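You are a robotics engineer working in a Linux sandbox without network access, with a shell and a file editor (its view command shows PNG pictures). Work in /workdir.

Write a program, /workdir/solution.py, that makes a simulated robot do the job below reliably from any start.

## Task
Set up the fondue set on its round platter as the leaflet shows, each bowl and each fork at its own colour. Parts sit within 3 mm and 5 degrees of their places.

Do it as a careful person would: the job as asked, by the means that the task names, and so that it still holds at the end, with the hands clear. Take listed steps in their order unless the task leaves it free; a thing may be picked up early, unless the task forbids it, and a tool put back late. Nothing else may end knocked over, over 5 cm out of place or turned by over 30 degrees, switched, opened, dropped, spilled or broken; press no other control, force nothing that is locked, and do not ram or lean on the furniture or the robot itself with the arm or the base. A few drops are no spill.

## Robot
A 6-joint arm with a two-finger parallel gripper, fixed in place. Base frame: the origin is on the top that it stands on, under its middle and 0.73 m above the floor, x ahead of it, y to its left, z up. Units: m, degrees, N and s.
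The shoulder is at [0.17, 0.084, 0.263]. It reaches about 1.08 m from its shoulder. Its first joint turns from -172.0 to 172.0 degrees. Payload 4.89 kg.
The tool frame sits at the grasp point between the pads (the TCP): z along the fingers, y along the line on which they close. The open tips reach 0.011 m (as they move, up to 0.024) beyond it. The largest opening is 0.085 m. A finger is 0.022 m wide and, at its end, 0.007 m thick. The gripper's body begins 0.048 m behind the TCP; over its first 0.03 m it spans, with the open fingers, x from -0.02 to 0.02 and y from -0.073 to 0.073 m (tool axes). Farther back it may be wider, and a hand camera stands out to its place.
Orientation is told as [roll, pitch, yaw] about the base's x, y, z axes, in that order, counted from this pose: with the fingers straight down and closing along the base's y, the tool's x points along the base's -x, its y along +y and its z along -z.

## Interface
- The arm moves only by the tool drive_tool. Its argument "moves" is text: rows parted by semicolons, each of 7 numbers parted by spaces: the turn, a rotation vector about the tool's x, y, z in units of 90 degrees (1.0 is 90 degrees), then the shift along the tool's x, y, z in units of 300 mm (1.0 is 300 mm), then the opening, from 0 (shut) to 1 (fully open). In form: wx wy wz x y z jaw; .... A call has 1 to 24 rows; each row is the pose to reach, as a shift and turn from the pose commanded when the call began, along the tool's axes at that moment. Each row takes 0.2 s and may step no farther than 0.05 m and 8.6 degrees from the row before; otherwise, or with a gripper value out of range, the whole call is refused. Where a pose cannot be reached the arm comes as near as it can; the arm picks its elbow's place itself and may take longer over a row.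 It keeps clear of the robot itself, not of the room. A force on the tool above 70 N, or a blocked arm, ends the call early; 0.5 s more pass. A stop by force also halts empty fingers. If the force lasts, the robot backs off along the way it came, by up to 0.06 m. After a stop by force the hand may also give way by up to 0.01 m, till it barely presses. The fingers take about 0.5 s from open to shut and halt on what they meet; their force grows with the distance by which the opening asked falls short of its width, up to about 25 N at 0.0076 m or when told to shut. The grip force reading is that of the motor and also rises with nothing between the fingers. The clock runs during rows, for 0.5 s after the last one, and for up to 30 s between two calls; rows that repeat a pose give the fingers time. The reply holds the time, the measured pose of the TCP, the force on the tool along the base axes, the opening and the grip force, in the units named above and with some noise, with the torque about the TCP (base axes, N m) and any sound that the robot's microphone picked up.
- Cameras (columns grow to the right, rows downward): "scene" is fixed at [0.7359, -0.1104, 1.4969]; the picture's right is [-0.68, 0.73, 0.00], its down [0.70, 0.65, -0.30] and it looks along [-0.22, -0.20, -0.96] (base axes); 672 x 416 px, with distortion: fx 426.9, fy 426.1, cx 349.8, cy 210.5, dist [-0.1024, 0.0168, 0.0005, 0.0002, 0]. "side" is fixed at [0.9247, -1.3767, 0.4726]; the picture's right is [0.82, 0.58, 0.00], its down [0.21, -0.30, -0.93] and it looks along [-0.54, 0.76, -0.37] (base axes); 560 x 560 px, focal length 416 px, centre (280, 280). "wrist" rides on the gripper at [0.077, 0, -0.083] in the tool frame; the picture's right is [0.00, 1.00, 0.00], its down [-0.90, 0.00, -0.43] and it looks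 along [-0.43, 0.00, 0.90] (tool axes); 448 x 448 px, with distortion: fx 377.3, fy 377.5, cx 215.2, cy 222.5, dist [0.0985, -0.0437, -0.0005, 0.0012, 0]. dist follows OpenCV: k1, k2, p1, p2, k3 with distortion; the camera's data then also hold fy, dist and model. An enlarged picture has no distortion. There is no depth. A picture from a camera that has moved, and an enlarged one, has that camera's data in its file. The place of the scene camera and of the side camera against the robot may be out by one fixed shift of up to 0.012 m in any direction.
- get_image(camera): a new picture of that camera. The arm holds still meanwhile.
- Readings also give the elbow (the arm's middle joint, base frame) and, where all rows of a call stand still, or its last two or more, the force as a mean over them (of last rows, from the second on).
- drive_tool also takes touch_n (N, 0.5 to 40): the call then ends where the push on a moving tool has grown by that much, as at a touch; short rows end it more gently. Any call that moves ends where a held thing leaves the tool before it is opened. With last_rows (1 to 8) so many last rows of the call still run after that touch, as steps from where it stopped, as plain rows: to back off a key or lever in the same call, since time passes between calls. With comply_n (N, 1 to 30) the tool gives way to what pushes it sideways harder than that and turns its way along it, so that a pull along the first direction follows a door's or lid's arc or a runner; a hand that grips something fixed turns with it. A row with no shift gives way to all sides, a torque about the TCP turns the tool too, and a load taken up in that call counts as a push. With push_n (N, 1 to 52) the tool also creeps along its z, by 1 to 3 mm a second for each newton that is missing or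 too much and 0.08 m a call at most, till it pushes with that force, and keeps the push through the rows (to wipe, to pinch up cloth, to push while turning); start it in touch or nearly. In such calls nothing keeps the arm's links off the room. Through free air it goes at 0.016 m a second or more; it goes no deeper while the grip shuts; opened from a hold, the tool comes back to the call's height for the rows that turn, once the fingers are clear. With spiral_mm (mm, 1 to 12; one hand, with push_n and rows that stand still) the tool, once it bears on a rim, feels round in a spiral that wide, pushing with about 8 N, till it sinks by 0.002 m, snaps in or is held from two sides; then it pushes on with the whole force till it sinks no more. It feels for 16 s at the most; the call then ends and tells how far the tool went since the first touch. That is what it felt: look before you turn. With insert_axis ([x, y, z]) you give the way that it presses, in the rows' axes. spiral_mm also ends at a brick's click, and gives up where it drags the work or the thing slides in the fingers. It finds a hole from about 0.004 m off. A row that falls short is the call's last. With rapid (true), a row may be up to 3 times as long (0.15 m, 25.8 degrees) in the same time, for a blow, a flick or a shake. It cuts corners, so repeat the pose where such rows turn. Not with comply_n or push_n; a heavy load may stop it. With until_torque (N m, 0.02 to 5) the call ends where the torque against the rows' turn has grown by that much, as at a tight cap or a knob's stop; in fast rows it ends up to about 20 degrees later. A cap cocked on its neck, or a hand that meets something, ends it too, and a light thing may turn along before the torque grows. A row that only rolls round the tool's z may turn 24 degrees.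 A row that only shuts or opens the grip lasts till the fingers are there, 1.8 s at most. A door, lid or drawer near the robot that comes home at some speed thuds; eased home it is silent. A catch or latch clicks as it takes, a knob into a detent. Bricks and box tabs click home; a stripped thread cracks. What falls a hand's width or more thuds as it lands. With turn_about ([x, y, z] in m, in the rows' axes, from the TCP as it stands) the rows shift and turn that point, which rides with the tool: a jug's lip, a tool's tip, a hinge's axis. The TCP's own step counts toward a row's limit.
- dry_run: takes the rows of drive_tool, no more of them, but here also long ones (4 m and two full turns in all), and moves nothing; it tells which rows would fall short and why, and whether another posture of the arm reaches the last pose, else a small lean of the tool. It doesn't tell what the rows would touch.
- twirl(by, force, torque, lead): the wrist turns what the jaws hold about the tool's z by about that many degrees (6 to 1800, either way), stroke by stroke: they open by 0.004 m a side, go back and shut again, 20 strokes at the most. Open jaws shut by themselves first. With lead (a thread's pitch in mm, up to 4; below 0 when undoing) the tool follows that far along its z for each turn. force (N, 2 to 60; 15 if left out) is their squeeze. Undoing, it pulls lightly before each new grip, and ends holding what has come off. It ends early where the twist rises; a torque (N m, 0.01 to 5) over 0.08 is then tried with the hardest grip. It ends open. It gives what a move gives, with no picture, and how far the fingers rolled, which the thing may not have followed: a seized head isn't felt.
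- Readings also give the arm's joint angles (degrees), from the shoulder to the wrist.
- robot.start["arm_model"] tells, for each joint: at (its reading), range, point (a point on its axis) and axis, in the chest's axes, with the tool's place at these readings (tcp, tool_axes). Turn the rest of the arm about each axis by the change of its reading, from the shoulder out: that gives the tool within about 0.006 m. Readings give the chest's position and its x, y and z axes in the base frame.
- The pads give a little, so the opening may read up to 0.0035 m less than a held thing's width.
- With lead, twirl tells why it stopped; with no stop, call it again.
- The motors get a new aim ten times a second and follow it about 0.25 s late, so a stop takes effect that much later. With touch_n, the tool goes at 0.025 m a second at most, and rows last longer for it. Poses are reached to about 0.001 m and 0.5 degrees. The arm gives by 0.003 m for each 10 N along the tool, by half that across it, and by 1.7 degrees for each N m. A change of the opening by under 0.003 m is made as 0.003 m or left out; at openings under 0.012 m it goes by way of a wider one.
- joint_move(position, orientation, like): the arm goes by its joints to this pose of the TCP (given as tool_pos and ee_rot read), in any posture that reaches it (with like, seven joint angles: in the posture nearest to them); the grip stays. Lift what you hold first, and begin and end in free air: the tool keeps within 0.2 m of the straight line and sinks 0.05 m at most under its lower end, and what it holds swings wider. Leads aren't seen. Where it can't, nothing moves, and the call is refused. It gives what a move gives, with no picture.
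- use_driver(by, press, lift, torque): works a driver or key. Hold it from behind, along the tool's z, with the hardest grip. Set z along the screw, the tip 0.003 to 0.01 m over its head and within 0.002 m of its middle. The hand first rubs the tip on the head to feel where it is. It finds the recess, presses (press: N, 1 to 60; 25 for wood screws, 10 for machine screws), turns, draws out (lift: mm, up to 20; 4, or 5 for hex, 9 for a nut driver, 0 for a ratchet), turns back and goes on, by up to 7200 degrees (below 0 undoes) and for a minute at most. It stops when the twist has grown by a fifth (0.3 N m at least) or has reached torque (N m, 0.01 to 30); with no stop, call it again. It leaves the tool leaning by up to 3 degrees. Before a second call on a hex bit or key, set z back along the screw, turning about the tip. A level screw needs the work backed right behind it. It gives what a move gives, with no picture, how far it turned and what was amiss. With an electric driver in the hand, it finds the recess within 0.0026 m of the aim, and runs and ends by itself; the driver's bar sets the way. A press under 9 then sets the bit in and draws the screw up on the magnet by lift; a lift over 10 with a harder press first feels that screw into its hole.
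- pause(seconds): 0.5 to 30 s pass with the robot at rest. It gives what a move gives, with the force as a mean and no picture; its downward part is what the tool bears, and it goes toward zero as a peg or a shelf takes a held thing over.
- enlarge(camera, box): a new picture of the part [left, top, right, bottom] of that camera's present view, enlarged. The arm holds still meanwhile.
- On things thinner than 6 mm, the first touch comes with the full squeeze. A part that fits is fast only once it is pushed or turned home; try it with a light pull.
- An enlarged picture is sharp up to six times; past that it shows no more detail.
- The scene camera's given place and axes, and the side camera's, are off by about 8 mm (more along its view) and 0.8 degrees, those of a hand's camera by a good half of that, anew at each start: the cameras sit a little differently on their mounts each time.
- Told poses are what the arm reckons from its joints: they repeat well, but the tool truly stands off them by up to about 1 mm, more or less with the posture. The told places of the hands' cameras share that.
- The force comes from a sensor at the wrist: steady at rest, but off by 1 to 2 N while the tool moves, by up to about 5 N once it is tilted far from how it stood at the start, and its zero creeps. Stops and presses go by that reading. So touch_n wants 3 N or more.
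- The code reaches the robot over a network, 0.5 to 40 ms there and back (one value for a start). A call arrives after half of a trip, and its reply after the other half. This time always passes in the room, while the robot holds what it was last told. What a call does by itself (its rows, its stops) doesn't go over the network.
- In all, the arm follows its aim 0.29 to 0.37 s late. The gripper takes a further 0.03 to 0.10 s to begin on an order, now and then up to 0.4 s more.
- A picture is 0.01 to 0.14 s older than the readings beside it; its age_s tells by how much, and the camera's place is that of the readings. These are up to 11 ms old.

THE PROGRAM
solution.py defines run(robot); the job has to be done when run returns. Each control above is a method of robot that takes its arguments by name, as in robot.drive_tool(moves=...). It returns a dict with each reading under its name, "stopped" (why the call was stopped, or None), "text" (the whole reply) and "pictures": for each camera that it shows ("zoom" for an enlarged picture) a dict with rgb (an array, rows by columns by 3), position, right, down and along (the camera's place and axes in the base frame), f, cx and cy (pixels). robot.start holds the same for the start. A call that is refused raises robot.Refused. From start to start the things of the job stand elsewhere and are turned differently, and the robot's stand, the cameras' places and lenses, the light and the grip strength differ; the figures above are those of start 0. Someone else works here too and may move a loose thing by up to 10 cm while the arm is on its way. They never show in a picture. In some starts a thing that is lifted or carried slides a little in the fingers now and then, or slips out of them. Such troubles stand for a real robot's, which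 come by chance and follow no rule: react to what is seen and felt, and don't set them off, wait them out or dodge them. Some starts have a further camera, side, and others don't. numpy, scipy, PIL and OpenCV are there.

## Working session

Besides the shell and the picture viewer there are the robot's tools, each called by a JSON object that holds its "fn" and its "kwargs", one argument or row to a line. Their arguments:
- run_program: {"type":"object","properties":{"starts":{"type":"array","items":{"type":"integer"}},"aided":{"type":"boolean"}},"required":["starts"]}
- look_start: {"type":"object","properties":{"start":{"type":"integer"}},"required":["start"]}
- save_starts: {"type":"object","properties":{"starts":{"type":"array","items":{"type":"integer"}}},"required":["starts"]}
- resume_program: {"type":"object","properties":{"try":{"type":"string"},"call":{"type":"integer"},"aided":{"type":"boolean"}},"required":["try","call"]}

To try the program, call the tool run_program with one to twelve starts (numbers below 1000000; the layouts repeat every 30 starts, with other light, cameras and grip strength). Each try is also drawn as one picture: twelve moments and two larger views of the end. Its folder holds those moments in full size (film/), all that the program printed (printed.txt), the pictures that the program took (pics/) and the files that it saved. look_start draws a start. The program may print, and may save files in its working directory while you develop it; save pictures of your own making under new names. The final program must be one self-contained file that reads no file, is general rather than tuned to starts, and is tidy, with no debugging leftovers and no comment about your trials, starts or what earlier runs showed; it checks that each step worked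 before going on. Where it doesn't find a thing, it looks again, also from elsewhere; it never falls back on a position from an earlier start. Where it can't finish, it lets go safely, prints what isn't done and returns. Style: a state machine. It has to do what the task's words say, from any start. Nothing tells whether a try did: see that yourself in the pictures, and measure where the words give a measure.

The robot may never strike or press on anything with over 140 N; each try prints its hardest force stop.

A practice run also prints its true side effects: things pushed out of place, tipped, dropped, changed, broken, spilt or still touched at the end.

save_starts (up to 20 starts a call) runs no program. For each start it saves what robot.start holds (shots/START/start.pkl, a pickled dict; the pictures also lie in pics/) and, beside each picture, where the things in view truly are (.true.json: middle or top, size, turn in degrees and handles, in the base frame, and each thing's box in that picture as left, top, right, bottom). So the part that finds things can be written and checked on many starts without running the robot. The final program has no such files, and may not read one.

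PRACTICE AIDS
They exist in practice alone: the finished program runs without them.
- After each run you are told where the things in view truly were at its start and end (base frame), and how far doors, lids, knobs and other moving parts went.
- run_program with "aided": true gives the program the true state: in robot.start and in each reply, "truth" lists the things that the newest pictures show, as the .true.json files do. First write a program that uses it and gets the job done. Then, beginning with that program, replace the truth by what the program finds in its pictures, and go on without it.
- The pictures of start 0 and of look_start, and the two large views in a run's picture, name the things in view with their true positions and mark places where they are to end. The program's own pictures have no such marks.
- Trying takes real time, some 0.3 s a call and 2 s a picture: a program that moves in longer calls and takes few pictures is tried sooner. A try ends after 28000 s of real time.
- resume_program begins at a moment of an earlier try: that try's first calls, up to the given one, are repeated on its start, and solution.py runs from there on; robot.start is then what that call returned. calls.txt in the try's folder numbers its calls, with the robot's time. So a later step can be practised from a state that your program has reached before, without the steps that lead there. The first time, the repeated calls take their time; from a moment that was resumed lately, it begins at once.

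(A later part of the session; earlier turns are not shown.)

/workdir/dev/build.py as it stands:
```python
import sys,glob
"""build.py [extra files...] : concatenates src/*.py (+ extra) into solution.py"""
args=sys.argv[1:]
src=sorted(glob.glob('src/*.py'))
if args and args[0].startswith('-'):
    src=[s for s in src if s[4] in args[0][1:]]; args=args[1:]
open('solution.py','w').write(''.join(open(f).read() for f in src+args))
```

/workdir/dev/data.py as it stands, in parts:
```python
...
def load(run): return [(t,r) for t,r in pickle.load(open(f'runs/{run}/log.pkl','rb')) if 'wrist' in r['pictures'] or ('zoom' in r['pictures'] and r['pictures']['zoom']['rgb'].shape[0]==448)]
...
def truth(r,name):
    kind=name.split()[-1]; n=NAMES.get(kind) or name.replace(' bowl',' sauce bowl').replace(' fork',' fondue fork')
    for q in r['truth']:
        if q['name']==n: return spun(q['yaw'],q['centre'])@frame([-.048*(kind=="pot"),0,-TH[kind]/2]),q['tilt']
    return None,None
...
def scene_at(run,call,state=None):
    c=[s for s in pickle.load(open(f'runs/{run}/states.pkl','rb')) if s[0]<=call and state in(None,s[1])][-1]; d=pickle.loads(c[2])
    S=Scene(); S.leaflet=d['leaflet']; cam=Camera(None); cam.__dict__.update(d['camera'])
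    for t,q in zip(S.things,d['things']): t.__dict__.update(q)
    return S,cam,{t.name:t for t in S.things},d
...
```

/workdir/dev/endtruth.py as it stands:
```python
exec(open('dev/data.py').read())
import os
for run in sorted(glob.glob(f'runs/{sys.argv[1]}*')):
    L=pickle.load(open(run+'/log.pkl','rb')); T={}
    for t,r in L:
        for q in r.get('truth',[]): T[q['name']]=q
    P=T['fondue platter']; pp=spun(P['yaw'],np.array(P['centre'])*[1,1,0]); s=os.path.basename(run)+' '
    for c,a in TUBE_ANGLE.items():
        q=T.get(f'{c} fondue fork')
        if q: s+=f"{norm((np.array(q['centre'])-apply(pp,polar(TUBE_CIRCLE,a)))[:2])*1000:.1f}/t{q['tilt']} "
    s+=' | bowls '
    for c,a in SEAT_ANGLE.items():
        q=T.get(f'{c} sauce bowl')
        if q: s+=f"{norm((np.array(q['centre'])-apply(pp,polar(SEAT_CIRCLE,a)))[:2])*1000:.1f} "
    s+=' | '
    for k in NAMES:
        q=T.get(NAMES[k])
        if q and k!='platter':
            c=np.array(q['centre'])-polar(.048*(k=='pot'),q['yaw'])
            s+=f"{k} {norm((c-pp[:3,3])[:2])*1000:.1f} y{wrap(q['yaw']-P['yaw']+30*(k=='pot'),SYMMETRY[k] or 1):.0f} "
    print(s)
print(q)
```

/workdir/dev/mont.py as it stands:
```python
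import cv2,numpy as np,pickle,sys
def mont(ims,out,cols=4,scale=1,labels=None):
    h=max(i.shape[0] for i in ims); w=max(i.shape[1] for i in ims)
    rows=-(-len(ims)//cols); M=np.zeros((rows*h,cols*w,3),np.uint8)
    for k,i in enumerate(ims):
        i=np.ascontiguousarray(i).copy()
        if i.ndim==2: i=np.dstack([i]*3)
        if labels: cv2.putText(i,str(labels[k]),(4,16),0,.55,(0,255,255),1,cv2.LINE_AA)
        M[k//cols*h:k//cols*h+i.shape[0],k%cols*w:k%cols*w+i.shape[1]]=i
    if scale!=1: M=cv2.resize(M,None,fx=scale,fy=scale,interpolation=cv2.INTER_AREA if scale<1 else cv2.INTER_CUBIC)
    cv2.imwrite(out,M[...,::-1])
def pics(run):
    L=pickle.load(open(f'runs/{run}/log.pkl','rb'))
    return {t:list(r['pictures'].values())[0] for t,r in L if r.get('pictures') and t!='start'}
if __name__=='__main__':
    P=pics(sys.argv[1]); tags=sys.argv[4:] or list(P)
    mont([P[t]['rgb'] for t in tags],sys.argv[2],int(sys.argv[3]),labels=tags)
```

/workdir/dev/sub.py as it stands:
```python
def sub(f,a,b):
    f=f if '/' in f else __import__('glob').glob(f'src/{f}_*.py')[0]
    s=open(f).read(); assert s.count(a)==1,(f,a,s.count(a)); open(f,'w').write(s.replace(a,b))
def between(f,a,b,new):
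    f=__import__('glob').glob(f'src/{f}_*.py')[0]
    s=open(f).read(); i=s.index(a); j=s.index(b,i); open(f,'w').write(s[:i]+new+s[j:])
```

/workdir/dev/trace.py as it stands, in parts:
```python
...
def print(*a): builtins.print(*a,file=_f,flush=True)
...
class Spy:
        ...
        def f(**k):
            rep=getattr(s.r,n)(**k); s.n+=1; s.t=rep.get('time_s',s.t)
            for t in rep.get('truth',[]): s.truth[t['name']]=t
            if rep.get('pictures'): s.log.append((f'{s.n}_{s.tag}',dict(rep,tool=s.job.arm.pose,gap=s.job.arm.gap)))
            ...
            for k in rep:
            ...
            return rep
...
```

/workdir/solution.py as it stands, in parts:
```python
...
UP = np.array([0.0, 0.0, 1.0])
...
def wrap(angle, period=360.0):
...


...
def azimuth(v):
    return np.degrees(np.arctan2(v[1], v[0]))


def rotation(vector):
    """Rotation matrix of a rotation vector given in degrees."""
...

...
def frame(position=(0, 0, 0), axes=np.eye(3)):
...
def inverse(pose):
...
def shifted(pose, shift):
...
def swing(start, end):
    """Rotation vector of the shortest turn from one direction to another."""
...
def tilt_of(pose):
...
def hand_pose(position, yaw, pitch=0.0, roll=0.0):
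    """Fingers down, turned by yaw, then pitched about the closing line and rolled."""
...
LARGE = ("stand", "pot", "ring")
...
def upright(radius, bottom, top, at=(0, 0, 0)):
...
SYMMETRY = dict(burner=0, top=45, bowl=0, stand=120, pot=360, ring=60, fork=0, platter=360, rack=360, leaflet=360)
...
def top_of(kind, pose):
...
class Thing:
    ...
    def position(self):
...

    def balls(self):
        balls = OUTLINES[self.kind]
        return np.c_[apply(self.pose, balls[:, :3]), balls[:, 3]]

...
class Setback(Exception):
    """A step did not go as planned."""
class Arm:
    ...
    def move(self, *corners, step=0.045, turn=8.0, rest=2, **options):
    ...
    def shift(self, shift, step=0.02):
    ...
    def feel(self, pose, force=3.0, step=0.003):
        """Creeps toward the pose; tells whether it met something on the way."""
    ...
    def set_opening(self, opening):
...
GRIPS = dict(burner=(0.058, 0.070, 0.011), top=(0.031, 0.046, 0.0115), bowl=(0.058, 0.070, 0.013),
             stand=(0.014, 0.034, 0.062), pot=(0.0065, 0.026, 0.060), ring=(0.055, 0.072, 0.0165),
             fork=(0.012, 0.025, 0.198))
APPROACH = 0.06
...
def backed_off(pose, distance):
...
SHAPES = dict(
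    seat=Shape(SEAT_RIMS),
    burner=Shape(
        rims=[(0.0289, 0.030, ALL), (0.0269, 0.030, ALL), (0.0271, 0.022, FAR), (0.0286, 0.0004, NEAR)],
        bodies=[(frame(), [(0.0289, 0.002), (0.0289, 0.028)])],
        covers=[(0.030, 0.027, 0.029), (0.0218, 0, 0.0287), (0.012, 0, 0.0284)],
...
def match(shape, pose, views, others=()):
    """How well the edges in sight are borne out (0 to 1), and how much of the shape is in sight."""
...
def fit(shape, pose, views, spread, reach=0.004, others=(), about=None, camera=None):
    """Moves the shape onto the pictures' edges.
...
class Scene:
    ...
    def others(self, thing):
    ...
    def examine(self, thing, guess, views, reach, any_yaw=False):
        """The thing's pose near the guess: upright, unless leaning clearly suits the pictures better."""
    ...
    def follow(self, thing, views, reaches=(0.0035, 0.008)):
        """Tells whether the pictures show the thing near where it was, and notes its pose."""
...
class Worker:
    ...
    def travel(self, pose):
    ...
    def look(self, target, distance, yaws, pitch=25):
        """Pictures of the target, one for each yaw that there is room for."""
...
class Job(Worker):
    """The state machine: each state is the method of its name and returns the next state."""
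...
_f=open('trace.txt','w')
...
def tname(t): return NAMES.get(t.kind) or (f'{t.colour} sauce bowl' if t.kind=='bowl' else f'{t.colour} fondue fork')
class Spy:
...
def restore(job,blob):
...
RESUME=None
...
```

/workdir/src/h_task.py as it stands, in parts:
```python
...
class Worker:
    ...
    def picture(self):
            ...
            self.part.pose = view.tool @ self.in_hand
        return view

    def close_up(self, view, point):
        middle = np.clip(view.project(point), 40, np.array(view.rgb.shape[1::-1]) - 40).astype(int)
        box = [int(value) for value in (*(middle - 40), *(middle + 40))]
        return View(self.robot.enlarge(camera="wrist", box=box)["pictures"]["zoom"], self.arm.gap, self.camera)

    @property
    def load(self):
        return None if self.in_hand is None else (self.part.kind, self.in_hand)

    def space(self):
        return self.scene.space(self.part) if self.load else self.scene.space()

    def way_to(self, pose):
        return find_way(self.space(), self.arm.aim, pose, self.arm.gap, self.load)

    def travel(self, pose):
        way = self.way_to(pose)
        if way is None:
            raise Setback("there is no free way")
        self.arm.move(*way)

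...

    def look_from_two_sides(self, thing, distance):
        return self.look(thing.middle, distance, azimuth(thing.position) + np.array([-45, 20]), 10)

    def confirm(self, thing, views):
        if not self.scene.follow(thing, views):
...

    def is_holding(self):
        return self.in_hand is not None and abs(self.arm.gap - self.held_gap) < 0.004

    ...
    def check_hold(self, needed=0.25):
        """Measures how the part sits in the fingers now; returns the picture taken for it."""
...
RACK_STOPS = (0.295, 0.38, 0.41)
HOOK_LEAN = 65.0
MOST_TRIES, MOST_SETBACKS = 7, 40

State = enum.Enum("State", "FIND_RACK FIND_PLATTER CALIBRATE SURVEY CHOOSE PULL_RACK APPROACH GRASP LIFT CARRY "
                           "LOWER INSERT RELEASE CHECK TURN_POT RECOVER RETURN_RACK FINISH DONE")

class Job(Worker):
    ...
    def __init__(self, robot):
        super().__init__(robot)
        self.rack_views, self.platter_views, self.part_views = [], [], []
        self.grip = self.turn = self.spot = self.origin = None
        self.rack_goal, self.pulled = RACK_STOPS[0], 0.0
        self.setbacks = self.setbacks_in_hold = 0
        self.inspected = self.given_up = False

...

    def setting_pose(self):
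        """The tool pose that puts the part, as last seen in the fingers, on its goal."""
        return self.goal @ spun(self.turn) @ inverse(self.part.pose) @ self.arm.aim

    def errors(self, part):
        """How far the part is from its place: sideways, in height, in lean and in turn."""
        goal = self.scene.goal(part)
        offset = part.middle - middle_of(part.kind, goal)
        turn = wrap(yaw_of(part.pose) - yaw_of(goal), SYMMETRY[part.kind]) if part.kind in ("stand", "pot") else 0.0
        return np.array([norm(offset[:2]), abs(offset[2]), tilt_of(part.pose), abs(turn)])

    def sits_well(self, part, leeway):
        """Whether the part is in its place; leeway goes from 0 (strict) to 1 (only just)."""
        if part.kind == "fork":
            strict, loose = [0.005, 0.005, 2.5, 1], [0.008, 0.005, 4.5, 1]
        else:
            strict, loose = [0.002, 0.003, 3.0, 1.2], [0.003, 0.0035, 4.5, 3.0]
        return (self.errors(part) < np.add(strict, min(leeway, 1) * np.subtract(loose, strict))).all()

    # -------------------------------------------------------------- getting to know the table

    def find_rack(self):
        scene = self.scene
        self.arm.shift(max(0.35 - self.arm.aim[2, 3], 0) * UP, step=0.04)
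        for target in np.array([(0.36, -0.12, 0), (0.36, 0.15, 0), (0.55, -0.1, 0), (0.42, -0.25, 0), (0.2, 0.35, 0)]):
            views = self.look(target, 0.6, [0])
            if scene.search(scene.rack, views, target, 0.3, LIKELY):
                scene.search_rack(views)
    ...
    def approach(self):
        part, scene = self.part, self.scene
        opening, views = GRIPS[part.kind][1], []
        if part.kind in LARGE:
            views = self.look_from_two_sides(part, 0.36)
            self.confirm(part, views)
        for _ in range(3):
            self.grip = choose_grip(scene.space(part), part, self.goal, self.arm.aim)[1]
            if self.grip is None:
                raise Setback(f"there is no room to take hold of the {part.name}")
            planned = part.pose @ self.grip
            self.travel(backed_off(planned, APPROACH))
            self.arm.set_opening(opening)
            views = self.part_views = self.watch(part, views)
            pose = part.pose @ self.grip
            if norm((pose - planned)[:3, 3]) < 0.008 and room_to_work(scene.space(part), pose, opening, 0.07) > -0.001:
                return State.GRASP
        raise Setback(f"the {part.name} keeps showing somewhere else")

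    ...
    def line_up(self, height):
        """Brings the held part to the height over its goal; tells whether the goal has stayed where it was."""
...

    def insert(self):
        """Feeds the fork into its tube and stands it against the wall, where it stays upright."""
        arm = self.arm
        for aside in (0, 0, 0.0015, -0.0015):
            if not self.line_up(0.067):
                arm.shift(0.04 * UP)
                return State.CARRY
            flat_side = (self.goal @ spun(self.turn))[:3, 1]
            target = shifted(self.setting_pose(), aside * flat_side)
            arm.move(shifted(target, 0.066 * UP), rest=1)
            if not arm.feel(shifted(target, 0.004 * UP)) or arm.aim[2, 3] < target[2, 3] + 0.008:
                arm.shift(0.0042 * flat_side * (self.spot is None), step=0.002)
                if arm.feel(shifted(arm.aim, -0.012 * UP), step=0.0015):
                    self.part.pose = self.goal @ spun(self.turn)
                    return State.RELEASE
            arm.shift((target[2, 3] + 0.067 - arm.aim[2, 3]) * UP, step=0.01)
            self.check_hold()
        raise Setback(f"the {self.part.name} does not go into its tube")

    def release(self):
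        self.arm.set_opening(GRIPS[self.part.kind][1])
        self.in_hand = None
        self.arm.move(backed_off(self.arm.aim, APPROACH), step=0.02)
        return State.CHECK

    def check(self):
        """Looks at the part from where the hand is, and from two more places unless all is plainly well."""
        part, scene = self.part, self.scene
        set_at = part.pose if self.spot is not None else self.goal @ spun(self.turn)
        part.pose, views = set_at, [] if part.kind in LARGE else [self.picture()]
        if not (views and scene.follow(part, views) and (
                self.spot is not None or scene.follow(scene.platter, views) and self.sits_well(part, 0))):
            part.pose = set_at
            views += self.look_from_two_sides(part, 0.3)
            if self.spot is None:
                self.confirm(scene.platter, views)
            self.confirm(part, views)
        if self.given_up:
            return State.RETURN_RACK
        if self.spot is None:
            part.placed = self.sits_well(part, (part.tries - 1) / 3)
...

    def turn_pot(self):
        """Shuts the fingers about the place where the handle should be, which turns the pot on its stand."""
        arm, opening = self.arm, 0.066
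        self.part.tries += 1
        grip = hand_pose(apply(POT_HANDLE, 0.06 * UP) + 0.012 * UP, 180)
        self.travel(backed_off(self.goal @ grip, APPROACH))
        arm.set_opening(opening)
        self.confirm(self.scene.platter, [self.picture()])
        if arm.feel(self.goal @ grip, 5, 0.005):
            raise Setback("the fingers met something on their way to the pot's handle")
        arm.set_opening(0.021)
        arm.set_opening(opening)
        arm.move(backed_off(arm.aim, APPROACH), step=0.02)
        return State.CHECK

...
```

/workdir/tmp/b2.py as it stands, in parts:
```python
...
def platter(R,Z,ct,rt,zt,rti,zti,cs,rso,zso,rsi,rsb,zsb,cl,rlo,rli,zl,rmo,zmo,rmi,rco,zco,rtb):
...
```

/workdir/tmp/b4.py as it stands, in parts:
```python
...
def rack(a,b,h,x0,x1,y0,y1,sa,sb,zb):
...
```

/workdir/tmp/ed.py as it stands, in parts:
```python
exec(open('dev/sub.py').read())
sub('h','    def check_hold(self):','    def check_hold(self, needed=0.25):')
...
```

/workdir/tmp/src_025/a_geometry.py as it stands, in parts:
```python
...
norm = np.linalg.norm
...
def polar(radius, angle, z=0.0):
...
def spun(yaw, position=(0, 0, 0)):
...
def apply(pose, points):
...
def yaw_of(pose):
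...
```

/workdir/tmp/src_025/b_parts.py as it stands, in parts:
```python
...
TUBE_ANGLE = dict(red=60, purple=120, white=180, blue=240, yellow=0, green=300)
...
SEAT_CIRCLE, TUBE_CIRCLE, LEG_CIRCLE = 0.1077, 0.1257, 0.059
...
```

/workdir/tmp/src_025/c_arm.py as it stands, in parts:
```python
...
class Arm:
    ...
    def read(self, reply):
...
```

```bash
cd /workdir; cat > dev/forkend.py <<'E'
exec(open('dev/data.py').read())
import os
A=[]
for run in sorted(sum((glob.glob(f'runs/{a}*') for a in sys.argv[1:]),[])):
    L=pickle.load(open(run+'/log.pkl','rb')); T={}
    for t,r in L:
        for q in r.get('truth',[]): T[q['name']]=q
    S,cam,N,d=scene_at(os.path.basename(run),9999)
    if 'fondue platter' not in T or S.platter.pose is None: continue
    P=T['fondue platter']; pp=spun(yaw_of(S.platter.pose),np.array(P['centre'])*[1,1,0]); s=os.path.basename(run)+' '
    for c,a in TUBE_ANGLE.items():
        q=T.get(f'{c} fondue fork'); f=N[f'{c} fork']
        if q and f.placed:
            o=(np.array(q['centre'])-apply(pp,polar(TUBE_CIRCLE,a)))[:2]*1000; m=(f.middle-apply(S.platter.pose,polar(TUBE_CIRCLE,a)))[:2]*1000
            s+=f"({o[0]:.1f},{o[1]:.1f})t{q['tilt']} {norm(m):.1f}| "; A.append([*o,q['tilt'],norm(m)])
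    print(s)
A=np.array(A); A=A[A[:,2]<3]; r=norm(A[:,:2],axis=1); print(len(A),r.mean(),r.std(),A[:,3].mean(),A[:,3].std(),np.corrcoef(r,A[:,3])[0,1])
E
python3 dev/forkend.py 024 025
```

```text
024_start104 (-3.9,0.8)t1 3.6| (-4.4,0.7)t1 3.8| (-3.1,0.2)t1 2.7| (-2.6,0.3)t1 2.4| (-2.6,0.5)t1 2.0| 
024_start106 (-3.4,-0.8)t1 3.0| (-4.2,-0.7)t1 3.6| (-3.6,-1.2)t1 3.3| (-2.8,-0.3)t1 3.1| (-2.4,-0.5)t1 1.9| 
024_start107 
024_start109 (-3.6,-0.2)t1 3.7| (-2.5,0.3)t1 3.4| (-3.1,0.1)t1 4.2| 
024_start61 (-2.7,1.0)t1 2.4| (-3.0,-0.3)t1 3.4| (-2.3,0.0)t1 3.0| (-3.0,0.3)t1 3.2| (-2.4,0.3)t1 2.9| 
024_start84 
024_start85 (-3.1,0.5)t1 3.5| (-3.1,0.7)t1 2.9| (-2.9,0.5)t1 3.5| (-4.9,0.3)t2 5.2| (-2.8,0.8)t1 3.9| 
024_start86 (-3.5,0.2)t1 2.9| (-3.4,-0.4)t1 3.3| (-3.5,-0.2)t1 3.6| (-2.6,0.4)t1 3.0| (-3.1,0.2)t1 3.5| 
024_start87 
024_start88 (-3.4,0.1)t1 3.0| (-3.6,-0.4)t1 3.4| (-3.6,-1.1)t1 3.8| (-3.4,-0.6)t1 3.6| (-2.9,-0.7)t1 3.9| 
024_start89 (-3.4,-0.2)t1 2.5| (-2.5,-0.3)t1 3.2| (-2.6,0.2)t1 3.3| (-3.5,0.3)t1 3.3| (-3.1,1.5)t1 4.0| 
024_start90 (-3.1,0.3)t1 2.7| (-3.1,-0.3)t1 3.7| (-2.9,-0.3)t1 3.5| (-2.9,1.3)t1 3.5| (-2.8,0.0)t1 3.4| 
025_start100 (-2.6,-0.3)t1 2.6| (-3.2,-0.4)t1 3.2| (-2.4,-0.7)t0 2.5| (-2.8,-0.6)t1 2.8| (-2.1,-0.3)t1 3.0| 
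025_start117 (-3.2,0.1)t1 2.6| (4.1,-0.3)t2 4.5| (-2.8,-1.1)t1 2.7| (-2.9,-0.8)t1 3.2| 
025_start137 (-3.1,-0.3)t1 3.5| (-2.4,-1.5)t1 3.6| (-1.9,0.3)t1 2.5| (-2.6,0.5)t1 3.3| (-1.5,-0.3)t1 3.4| 
025_start91 (-2.7,1.0)t1 2.8| (-2.0,-0.3)t1 2.6| (-1.3,-0.0)t1 2.2| (-2.0,0.3)t1 2.9| (-2.4,0.3)t1 3.9| 
025_start92 (-2.1,0.8)t1 2.3| (-2.6,-0.5)t1 2.7| (-1.9,-0.8)t1 2.4| (-2.4,-0.5)t1 3.1| (-2.4,-0.3)t1 3.0| 
025_start93 (-3.4,0.5)t1 2.7| (-3.6,-0.3)t1 3.1| (-2.6,0.5)t1 3.6| (-3.4,1.3)t1 3.6| (-3.1,-0.2)t1 3.5| 
025_start94 (-2.7,0.5)t1 2.8| (-2.9,-0.3)t1 2.6| (-2.3,-1.5)t1 2.7| (-3.1,0.3)t1 3.1| (-2.4,-0.1)t1 3.2| 
025_start95 (-2.2,-0.5)t1 2.1| (-5.2,-0.5)t2 4.9| (-4.8,-1.5)t2 5.0| (-3.8,-0.5)t2 5.0| (-4.5,-1.0)t2 5.3| 
025_start96 (-2.6,0.0)t1 2.5| (-3.0,-0.3)t1 3.0| (-2.4,-0.0)t1 2.8| (-3.0,-0.7)t1 3.5| (-2.4,-0.7)t1 3.2| 
025_start97 (-2.9,0.5)t1 2.9| (-3.6,-0.4)t1 3.0| (-3.1,-0.5)t1 3.0| (-2.4,0.4)t1 3.5| (-2.5,-0.1)t1 3.6| 
025_start98 (-2.6,-0.3)t1 2.4| (-2.2,-0.4)t1 2.8| (-2.4,-0.7)t1 3.2| (-1.8,-0.6)t1 3.1| (-1.1,-0.3)t0 3.2| 
025_start99 (-3.0,-0.0)t1 2.8| (-3.0,-0.8)t1 2.7| (-3.0,-1.0)t1 2.7| (-2.0,-0.2)t1 2.5| (-1.9,-0.2)t1 3.2| 
102 2.959179036681786 0.7117726455166288 3.1966860822303604 0.6459381878018423 0.6327961090673708
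```

```bash
cd /workdir; cat dev/resume.py; sed -n 1,60p dev/exp_fork.py; grep -n -E "CHECK.*fork" runs/025_start92/trace.txt runs/025_start93/trace.txt | cut -c1-110
```

```text
"""resume.py RUN CALL [STATE] [maxcalls]: builds solution.py that goes on from the state that began after CALL calls"""
import sys,pickle,os
run,call=sys.argv[1],int(sys.argv[2])
c=[s for s in pickle.load(open(f'runs/{run}/states.pkl','rb')) if s[0]==call and (len(sys.argv)<4 or s[1]==sys.argv[3])][0]
os.system('python3 dev/build.py dev/trace.py')
open('solution.py','a').write(f"RESUME={(*c,int(sys.argv[4]) if len(sys.argv)>4 else 9999)!r}\n"); print(c[:2])

def phys(r):
    arm=Arm(r); r.arm=arm
    things=[Thing(k) for k in('platter','stand','pot','ring')]+[Thing('fork',c) for c in ('green','red','white','blue','yellow')]
    N={t.name:t for t in things}; platter=N['platter']
    def sync():
        for t in things:
            q=r.truth.get(tname(t))
            if q: t.pose=spun(q['yaw'],q['centre'])@frame([-.05*(t.kind=='pot'),0,-HEIGHT[t.kind]/2])
    def pic(tag): r.tag=tag; r.get_image(camera='wrist'); sync()
    pic('first'); purple=Thing('fork','purple'); purple.pose=frame((N['green fork'].position+N['red fork'].position)/2)
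    def space(*skip): return Space(np.vstack([t.balls() for t in things+[purple] if t not in skip]))
    def travel(pose,skip=(),load=None): return arm.move(*find_way(space(*skip),arm.aim,pose,arm.gap,load))
    def show(t,tag):
        q=r.truth[tname(t)]; tube=(platter.pose@t.place_on_platter())[:3,3]
        print(f"  {t.name} {tag} t={arm.reply['time_s']} gap {arm.gap} F {arm.force} T {arm.reply['torque']} off {((q['centre']-tube)*1000).round(1)} yaw {q['yaw']} tilt {q['tilt']} size {q['size']} inhand {(apply(inverse(arm.pose),q['centre'])*1000).round(1)}")
    def zoom(tag,half=40):
        v=View(r.log[-1][1]['pictures']['wrist'],arm.pose,arm.gap,Camera()); u=v.project(apply(arm.pose,[0,0,.20])).astype(int)
        r.tag=tag; r.enlarge(camera='wrist',box=[int(b) for b in (u[0]-half,u[1]-half,u[0]+half,u[1]+half)])
    done=[]
    for t,shift in zip([N[c+' fork'] for c in('green','red','white','blue','yellow')],[(.0038,0),(.0045,0),(-.0038,0),(0,.007),(.006,0)]):
        arm.set_opening(.026); show(t,'rack')
        P=hand_pose(t.position+.2215*UP,0)
        travel(backed_off(P,.05)); pic(t.name+'_hover'); arm.feel(P,5); arm.set_opening(0); sync(); show(t,'shut')
        arm.move(shifted(arm.aim,.075*UP),step=.015,rest=3); pic(t.name+'_lifted'); zoom(t.name+'_zoom'); show(t,'lifted')
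        if arm.gap<.002: print('lost'); continue
        c=apply(inverse(arm.pose),r.truth[tname(t)]['centre']); top=np.array([0,0,0.]); ax=unit(c-top)
        ih=frame(c+.115*ax,rotation(swing(-UP,-ax))@FINGERS_DOWN)
        goal=platter.pose@t.place_on_platter()
        _,room,Q=choose_release(space(t),'fork',ih,goal,arm.aim); print('  release',lean_and_yaw(Q))
        travel(shifted(Q,.068*UP),[t],('fork',ih)); pic(t.name+'_low'); zoom(t.name+'_zoomlow'); show(t,'low')
        hit=arm.feel(shifted(Q,.003*UP),3,.003); sync(); show(t,f'in {hit}')
        if hit: arm.move(shifted(Q,.075*UP)); print('MISSED'); break
        d=arm.aim[:3,:2]@shift; print('  shift',d*1000)
        arm.move(shifted(arm.aim,d),step=.002,rest=2); sync(); show(t,'side')
        hit=arm.feel(shifted(arm.aim,-.01*UP),3,.001); sync(); show(t,f'down {hit}')
        for o in (.011,.015,.026): arm.set_opening(o); sync(); show(t,f'open {o}')
        arm.move(backed_off(arm.aim,.05),step=.02); pic(t.name+'_done'); done.append(t)
        for u in done: show(u,'later')
    for k in range(4):
        r.pause(seconds=30); pic('wait')
        for u in done: show(u,'wait')
runs/025_start92/trace.txt:123: 369 CHECK     cpu 0.3 red fork [ 145.8 -412.4   22. ] t0.4 gap 24.8 [vs truth 
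runs/025_start92/trace.txt:131: 394 CHECK     cpu 0.3 white fork [ 243.5 -608.1   21.9] t0.5 gap 24.8 [vs trut
runs/025_start92/trace.txt:139: 419 CHECK     cpu 0.3 purple fork [ 138.4 -538.6   21.9] t0.5 gap 24.8  err [3
runs/025_start92/trace.txt:147: 444 CHECK     cpu 0.3 green fork [ 365.  -426.4   21.9] t0.9 gap 24.8 [vs trut
runs/025_start92/trace.txt:155: 469 CHECK     cpu 0.3 blue fork [ 356.4 -551.8   21.9] t0.5 gap 24.8 [vs truth
runs/025_start92/trace.txt:163: 494 CHECK     cpu 0.3 yellow fork [ 259.1 -358.5   22. ] t0.7 gap 24.8 [vs tru
runs/025_start93/trace.txt:132: 394 CHECK     cpu 0.3 green fork [ 426.2 -405.8   21.9] t0.7 gap 24.8 [vs trut
runs/025_start93/trace.txt:140: 419 CHECK     cpu 0.3 blue fork [ 428.2 -531.8   21.9] t0.7 gap 24.8 [vs truth
runs/025_start93/trace.txt:148: 444 CHECK     cpu 0.3 yellow fork [ 317.4 -344.5   22. ] t1.2 gap 24.8 [vs tru
runs/025_start93/trace.txt:156: 469 CHECK     cpu 0.3 red fork [ 208.3 -408.5   21.9] t0.7 gap 24.8 [vs truth 
runs/025_start93/trace.txt:164: 494 CHECK     cpu 0.3 white fork [ 319.6 -596.1   21.7] t0.9 gap 24.8 [vs trut
runs/025_start93/trace.txt:172: 519 CHECK     cpu 0.3 purple fork [ 210.1 -534.2   21.8] t0.7 gap 24.8  err [2
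```

```bash
cd /workdir; cat > dev/exp_wall.py <<'E'

def run(robot):
    r=Spy(robot); job=r.job=Job(r); r.n=RESUME[0]; restore(job,RESUME[2]); arm,S=job.arm,job.scene
    N={t.name:t for t in S.things}
    def measure(f,tag):
        r.tag=tag; goal=S.goal(f)
        vs=[]
        for yaw,pitch in YAWS:
            vs+=job.look(apply(goal,.14*UP),.27,[yaw],pitch)
        S.follow(S.platter,vs); goal=S.goal(f)
        pose=S.examine(f,frame(goal[:3,3],f.pose[:3,:3]),vs,.0035); sh=SHAPES['fork']
        for _ in range(2): pose=fit(sh,pose,vs,[.003,.003,.0003,3,3,.01],.0017,S.others(f),pose@frame(.12*UP))
        f.pose=pose; q=r.truth.get(tname(f)); o=lambda z:((apply(pose,z*UP)-goal[:3,3])[:2]*1000).round(1)
        print(f"{f.name} {tag}: tip {o(0)} edge {o(.06)} mid {o(.115)} cap {o(.23)} lean {tilt_of(pose):.2f} match {match(sh,pose,vs,S.others(f))[0]:.2f} | truth {((np.array(q['centre'])-r.truth['fondue platter']['centre'])[:2]*1000-(goal[:2,3]-S.platter.position[:2])*1000).round(1)} t{q['tilt']}")
    try:
      for name,trials in PLAN:
        f=N[name]; job.part=f; measure(f,'asis')
        for h,lead in trials:
            goal=S.goal(f); grip=hand_pose((0,0,.2215),0)
            ax=spun(yaw_of(S.rack.pose))
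            P=shifted(ax@grip,f.position*UP+apply(f.pose,.2215*UP)*[1,1,0])
            job.travel(backed_off(P,.06)); arm.set_opening(.025); arm.feel(P,5,.005); arm.set_opening(0)
            ih=inverse(P)@frame(f.position,rotation(swing(UP,f.pose[:3,2]))@ax[:3,:3])
            arm.shift(.003*UP,step=.002)
            way=-ax[:3,0]; cap=.2215*UP
            def at(c,lean): return frame(goal[:3,3]+cap+.003*UP+c*way,rotation(lean*np.cross(way,UP))@ax[:3,:3])@frame(-cap)@inverse(ih)
            arm.move(at(0,0),step=.002); arm.move(at(0,lead),step=.002,turn=1)
            arm.move(at(h,lead),step=.001); arm.feel(shifted(arm.aim,-.012*UP),step=.0015)
            arm.set_opening(.025); arm.move(backed_off(arm.aim,.06),step=.02)
            measure(f,f'h{h*1000:.1f}_lead{lead}')
    except Exception: print(traceback.format_exc())
    pickle.dump(r.log,open('log.pkl','wb')); _f.flush(); builtins.print(open('trace.txt').read())
YAWS=[(-90,35),(0,5),(90,35)]
PLAN=[('green fork',[(.0042,0),(.0042,2),(.0035,2),(.003,2),(.0025,2),(.002,2),(.006,2),(.0035,0)]),('blue fork',[(.0035,2),(.003,2),(.0025,2)])]
E
python3 dev/resume.py 025_start92 495 CHOOSE; cat dev/exp_wall.py >> solution.py
```

```text
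(495, 'CHOOSE')
```

{"fn": "resume_program", "kwargs": {
  "try": "025_start92",
  "call": 495,
  "aided": true
}}

```text
start 92: the program ran to its end; ended at 1144 s after 201 calls; force stops 0; side effects: none; picture: runs/026_start92/film.png
truly, at the start (base frame, m): fondue platter middle [0.254, -0.482, 0.041], turned 86.0 degrees; spirit burner middle [0.394, -0.196, 0.023], turned 170.0 degrees; burner top middle [0.307, -0.264, 0.02], turned 90.0 degrees; iron pot stand middle [0.365, -0.739, 0.052], turned 92.0 degrees; fondue pot middle [0.135, -0.859, 0.05], turned 118.0 degrees; splash ring middle [0.384, -0.917, 0.022], turned 160.0 degrees; red sauce bowl middle [0.307, -0.112, 0.026], turned 90.0 degrees; red fondue fork middle [0.2, -0.17, 0.123], turned 90.0 degrees; yellow sauce bowl middle [0.497, -0.21, 0.018], turned 55.0 degrees; yellow fondue fork middle [0.199, -0.05, 0.123], turned 90.0 degrees; green sauce bowl middle [0.265, -0.013, 0.026], turned 139.0 degrees; green fondue fork middle [0.2, -0.25, 0.123], turned 90.0 degrees; blue sauce bowl middle [0.384, -0.041, 0.026], turned 89.0 degrees; blue fondue fork middle [0.199, -0.09, 0.123], turned 90.0 degrees; white sauce bowl middle [0.395, -0.112, 0.026], turned 90.0 degrees; white fondue fork middle [0.2, -0.13, 0.123], turned 90.0 degrees
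truly, at the end (base frame, m): fondue platter middle [0.254, -0.482, 0.041], turned 86.0 degrees; spirit burner middle [0.254, -0.482, 0.037], turned 167.0 degrees; burner top middle [0.254, -0.482, 0.057], turned 87.0 degrees; iron pot stand middle [0.254, -0.483, 0.066], turned 87.0 degrees; fondue pot middle [0.28, -0.442, 0.145], turned 57.0 degrees; splash ring middle [0.254, -0.482, 0.195], turned 146.0 degrees; red sauce bowl middle [0.147, -0.476, 0.04], turned 12.0 degrees; red fondue fork middle [0.146, -0.412, 0.137], turned 87.0 degrees; yellow sauce bowl middle [0.206, -0.385, 0.04], turned 22.0 degrees; yellow fondue fork middle [0.259, -0.356, 0.137], turned 86.0 degrees; green sauce bowl middle [0.314, -0.393, 0.04], turned 106.0 degrees; green fondue fork middle [0.364, -0.426, 0.137], turned 84.0 degrees; blue sauce bowl middle [0.362, -0.489, 0.04], turned 71.0 degrees; blue fondue fork middle [0.357, -0.552, 0.137], turned 86.0 degrees; white sauce bowl middle [0.302, -0.579, 0.04], turned 132.0 degrees; white fondue fork middle [0.244, -0.608, 0.137], turned 87.0 degrees
green fork asis: tip [-2.   0.6] edge [-2.6  0.6] mid [-3.1  0.6] cap [-4.2  0.5] lean 0.54 match 0.63 | truth [-2.4 -0.2] t1
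green fork h4.2_lead0: tip [-2.   0.3] edge [-2.5  0.2] mid [-3.   0.1] cap [-4.1 -0.1] lean 0.54 match 0.64 | truth [-2.4 -0.3] t1
green fork h4.2_lead2: tip [-2.3  0.4] edge [-3.   0.2] mid [-3.6  0. ] cap [-5.  -0.3] lean 0.69 match 0.61 | truth [-2.4 -0.3] t1
green fork h3.5_lead2: tip [-1.7  0.1] edge [-2.4  0.1] mid [-3.   0.2] cap [-4.4  0.2] lean 0.68 match 0.62 | truth [-2.4 -0.2] t1
green fork h3.0_lead2: tip [-2.   0.7] edge [-2.3  0.5] mid [-2.6  0.4] cap [-3.2  0. ] lean 0.35 match 0.64 | truth [-1.4 -0.2] t1
green fork h2.5_lead2: tip [-2.1  0.7] edge [-2.4  0.5] mid [-2.6  0.3] cap [-3.1 -0.1] lean 0.32 match 0.64 | truth [-1.4 -0.2] t1
green fork h2.0_lead2: tip [-1.5 -0. ] edge [-1.4  0.7] mid [-1.3  1.3] cap [-1.2  2.6] lean 0.67 match 0.65 | truth [-0.4  0.7] t1
green fork h6.0_lead2: tip [-1.4  0.4] edge [-3.   0.2] mid [-4.4  0.1] cap [-7.5 -0.2] lean 1.53 match 0.63 | truth [-3.4 -0.2] t2
green fork h3.5_lead0: tip [-2.1  0.5] edge [-2.5  0.3] mid [-2.8  0.2] cap [-3.4 -0.1] lean 0.37 match 0.64 | truth [-2.4 -0.3] t1
blue fork asis: tip [-1.8  0.7] edge [-2.2  0.6] mid [-2.6  0.6] cap [-3.5  0.5] lean 0.43 match 0.62 | truth [-2.  -0.9] t1
blue fork h3.5_lead2: tip [-1.2  0.6] edge [-2.1  0.4] mid [-2.9  0.1] cap [-4.5 -0.3] lean 0.86 match 0.63 | truth [-2.9 -0.8] t1
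blue fork h3.0_lead2: tip [-1.8  0.5] edge [-2.3  0.4] mid [-2.8  0.4] cap [-3.9  0.2] lean 0.53 match 0.64 | truth [-3.  -0.8] t1
blue fork h2.5_lead2: tip [-2.   0.6] edge [-2.3  0.4] mid [-2.6  0.2] cap [-3.3 -0.2] lean 0.38 match 0.64 | truth [-2.  -0.8] t1
```

```bash
cd /workdir
cat dev/sub.py; cat > tmp/e1.py <<'E'
exec(open('dev/sub.py').read())
sub('h','''HOOK_LEAN = 65.0
''','''HOOK_LEAN = 65.0
# A fork set down in the middle of its tube falls aslant. Set against the wall, tip first, it stays upright.
AT_WALL = frame((0, 0.0034, 0.22), rotation([0.7, 0, 0])) @ frame(-0.22 * UP)
''')
sub('h','RELEASE CHECK TURN_POT RECOVER','RELEASE CHECK TURN_POT STRAIGHTEN RECOVER')
sub('h','''        self.setbacks = self.setbacks_in_hold = 0
''','''        self.setbacks = self.setbacks_in_hold = self.straightenings = 0
''')
sub('h','''    def look_from_two_sides(self, thing, distance):
''','''    def look_from_two_sides(self, thing, distance):
        if thing.kind == "fork":
            return self.look(thing.top, 0.2, azimuth(thing.position) + np.array([90, -90]), 0)
''')
sub('b','''    def balls(self):''','''    @property
    def top(self):
        return top_of(self.kind, self.pose)

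    def balls(self):''')
between('h','    def errors(self, part):','    # -------------------------------------------------------------- getting to know','''    def errors(self, part):
        """How far the part, or a fork's cap, is from its place: sideways, in height, in lean and in turn."""
        goal, point = self.scene.goal(part), top_of if part.kind == "fork" else middle_of
        offset = point(part.kind, part.pose) - point(part.kind, goal)
        turn = wrap(yaw_of(part.pose) - yaw_of(goal), SYMMETRY[part.kind]) if part.kind in ("stand", "pot") else 0.0
        return np.array([norm(offset[:2]), abs(offset[2]), tilt_of(part.pose), abs(turn)])

    def sits_well(self, part, leeway):
        """Whether the part is in its place; leeway goes from 0 (strict) to 1 (only just)."""
        if part.kind == "fork":
            strict, loose = [0.0042, 0.005, 2.5, 1], [0.011, 0.005, 4.5, 1]
        else:
            strict, loose = [0.002, 0.003, 3.0, 1.2], [0.003, 0.0035, 4.5, 3.0]
        return (self.errors(part) < np.add(strict, min(leeway, 1) * np.subtract(loose, strict))).all()

''')
between('h','    def insert(self):','    def turn_pot(self):','''    def insert(self):
        """Feeds the fork into its tube, or back into its slot."""
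        arm = self.arm
        for aside in (0, 0, 0.0015, -0.0015):
            if not self.line_up(0.067):
                arm.shift(0.04 * UP)
                return State.CARRY
            self.grip, self.straightenings = inverse(self.part.pose) @ arm.aim, 0
            target = self.set_pose @ frame((0, aside, 0)) @ self.grip
            arm.move(shifted(target, 0.066 * UP), rest=1)
            arm.feel(shifted(target, 0.004 * UP))
            if arm.aim[2, 3] < target[2, 3] + 0.008 and self.stand_fork():
                return State.RELEASE
            arm.shift((target[2, 3] + 0.067 - arm.aim[2, 3]) * UP, step=0.01)
            self.check_hold()
        raise Setback(f"the {self.part.name} does not go into its tube")

    def stand_fork(self):
        """Brings the fork to the wall of its tube and lowers it; tells whether it met the floor."""
        arm = self.arm
        target = self.set_pose @ (AT_WALL if self.spot is None else frame()) @ self.grip
        arm.move(shifted(target, (arm.aim[2, 3] - target[2, 3]) * UP), step=0.002, turn=1)
        return arm.feel(shifted(arm.aim, -0.012 * UP), step=0.0015)

    def release(self):
        if self.spot is None or self.part.kind == "fork":
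            self.part.pose = self.set_pose
        self.arm.set_opening(GRIPS[self.part.kind][1])
        self.in_hand = None
        self.arm.move(backed_off(self.arm.aim, APPROACH), step=0.02)
        return State.CHECK

    def is_plainly_well(self, views):
        part, scene = self.part, self.scene
        if part.kind in (*LARGE, "fork") or not scene.follow(part, views):
            return False
        return self.spot is not None or (scene.follow(scene.platter, views) and self.sits_well(part, 0))

    def check(self):
        """Looks at the part from where the hand is, and from two more places unless all is plainly well."""
        part, set_at = self.part, self.part.pose
        views = [] if part.kind in (*LARGE, "fork") else [self.picture()]
        if not self.is_plainly_well(views):
            part.pose = set_at
            views += self.look_from_two_sides(part, 0.3)
            if self.spot is None:
                self.confirm(self.scene.platter, views)
            self.confirm(part, views)
        if self.given_up:
            return State.RETURN_RACK
        if self.spot is not None:
            return State.CHOOSE
        if part.kind == "fork" and self.straightenings < 3 and not self.sits_well(part, 0):
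            return State.STRAIGHTEN if self.errors(part)[0] < 0.02 else State.CHOOSE
        part.placed = self.sits_well(part, 1 if part.kind == "fork" else (part.tries - 1) / 3)
        if part.kind == "pot" and not part.placed and (self.errors(part) < [0.002, 0.003, 3, 8]).all():
            return State.TURN_POT
        return State.CHOOSE

    def straighten(self):
        """Takes a fork that leans in its tube by the cap and stands it up again."""
        arm, pose = self.arm, self.part.pose @ self.grip
        self.straightenings += 1
        self.travel(backed_off(pose, APPROACH))
        if arm.feel(pose, 5, 0.005):
            raise Setback(f"the fingers met something on their way to the {self.part.name}")
        self.shut_fingers()
        arm.shift(0.004 * UP, step=0.002)
        self.stand_fork()
        return State.RELEASE

''')
sub('h','''    def setting_pose(self):
        """The tool pose that puts the part, as last seen in the fingers, on its goal."""
        return self.goal @ spun(self.turn) @ inverse(self.part.pose) @ self.arm.aim
''','''    @property
    def set_pose(self):
        return self.goal @ spun(self.turn)

    def setting_pose(self):
        """The tool pose that puts the part, as last seen in the fingers, on its goal."""
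        return self.set_pose @ inverse(self.part.pose) @ self.arm.aim
''')
sub('h','''        arm.set_opening(0)
        if abs(arm.gap - GRIPS[part.kind][0]) > 0.0045:
            raise Setback(f"the fingers did not shut on the {part.name} as they should")
        self.origin, self.held_gap, self.setbacks_in_hold = part.pose, arm.gap, 0
''','''        self.shut_fingers()
        self.origin, self.setbacks_in_hold = part.pose, 0
''')
sub('h','''    def is_holding(self):''','''    def shut_fingers(self):
        self.arm.set_opening(0)
        self.held_gap = self.arm.gap
        if abs(self.held_gap - GRIPS[self.part.kind][0]) > 0.0045:
            raise Setback(f"the fingers did not shut on the {self.part.name} as they should")

    def is_holding(self):''')
sub('h','''        arm.set_opening(opening)
        arm.move(backed_off(arm.aim, APPROACH), step=0.02)
        return State.CHECK
''','''        arm.set_opening(opening)
        arm.move(backed_off(arm.aim, APPROACH), step=0.02)
        self.part.pose = self.set_pose
        return State.CHECK
''')
E
python3 tmp/e1.py; python3 dev/build.py dev/trace.py; python3 -c "import ast;ast.parse(open('solution.py').read())"; grep -n "self.goal @ spun" src/h_task.py
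```

```text
def sub(f,a,b):
    f=f if '/' in f else __import__('glob').glob(f'src/{f}_*.py')[0]
    s=open(f).read(); assert s.count(a)==1,(f,a,s.count(a)); open(f,'w').write(s.replace(a,b))
def between(f,a,b,new):
    f=__import__('glob').glob(f'src/{f}_*.py')[0]
    s=open(f).read(); i=s.index(a); j=s.index(b,i); open(f,'w').write(s[:i]+new+s[j:])
187:        return self.goal @ spun(self.turn)
```

```bash
cd /workdir; grep -n -m3 -E "CHOOSE.*fork" runs/025_start95/trace.txt | cut -c1-80; python3 dev/resume.py 025_start95 $(grep -m1 -E "CHOOSE.*fork" runs/025_start95/trace.txt | awk '{print $1}') CHOOSE
```

```text
112: 336 CHOOSE    cpu 0.3 yellow fork [376.1 -44.9   8. ] t1.0 gap 72.0 [vs tru
120: 361 CHOOSE    cpu 0.3 purple fork [ 393.4 -204.     8. ] t0.0 gap 25.3 
128: 390 CHOOSE    cpu 0.3 green fork [ 397.8 -243.7    8. ] t0.0 gap 25.3 [vs t
(336, 'CHOOSE')
```

{"fn": "resume_program", "kwargs": {
  "try": "025_start95",
  "call": 336,
  "aided": true
}}

```text
start 95: the program ran to its end; ended at 1486 s after 545 calls; force stops 0; side effects: none; picture: runs/027_start95/film.png
truly, at the start (base frame, m): fondue platter middle [0.301, -0.483, 0.041], turned 86.0 degrees; spirit burner middle [0.531, -0.201, 0.015], turned 21.0 degrees; burner top middle [0.355, -0.263, 0.02], turned 90.0 degrees; iron pot stand middle [0.502, -0.759, 0.047], turned 40.0 degrees; fondue pot middle [0.167, -0.821, 0.051], turned 173.0 degrees; splash ring middle [0.432, -0.934, 0.022], turned 5.0 degrees; red sauce bowl middle [0.333, -0.109, 0.026], turned 179.0 degrees; red fondue fork middle [0.247, -0.17, 0.123], turned 90.0 degrees; yellow sauce bowl middle [0.443, -0.187, 0.026], turned 90.0 degrees; yellow fondue fork middle [0.246, -0.05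, 0.123], turned 90.0 degrees; green sauce bowl middle [0.355, -0.035, 0.026], turned 90.0 degrees; green fondue fork middle [0.247, -0.25, 0.123], turned 90.0 degrees; blue sauce bowl middle [0.462, -0.019, 0.026], turned 73.0 degrees; blue fondue fork middle [0.247, -0.09, 0.123], turned 90.0 degrees; white sauce bowl middle [0.463, -0.109, 0.026], turned -82.0 degrees; white fondue fork middle [0.247, -0.13, 0.123], turned 90.0 degrees
truly, at the end (base frame, m): fondue platter middle [0.301, -0.483, 0.041], turned 86.0 degrees; spirit burner middle [0.301, -0.483, 0.037], turned 48.0 degrees; burner top middle [0.301, -0.483, 0.057], turned 86.0 degrees; iron pot stand middle [0.302, -0.484, 0.066], turned 86.0 degrees; fondue pot middle [0.328, -0.444, 0.145], turned 56.0 degrees; splash ring middle [0.301, -0.484, 0.195], turned 26.0 degrees; red sauce bowl middle [0.194, -0.477, 0.04], turned 86.0 degrees; red fondue fork middle [0.199, -0.414, 0.137], turned 82.0 degrees; yellow sauce bowl middle [0.252, -0.387, 0.04], turned 12.0 degrees; yellow fondue fork middle [0.306, -0.358, 0.137], turned 101.0 degrees; green sauce bowl middle [0.361, -0.394, 0.04], turned 26.0 degrees; green fondue fork middle [0.417, -0.427, 0.137], turned 98.0 degrees; blue sauce bowl middle [0.409, -0.49, 0.04], turned 71.0 degrees; blue fondue fork middle [0.409, -0.553, 0.137], turned 102.0 degrees; white sauce bowl middle [0.35, -0.579, 0.04], turned -26.0 degrees; white fondue fork middle [0.294, -0.615, 0.137], turned 95.0 degrees
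undone: [] setbacks 1 calls 881 t 1485.7
```

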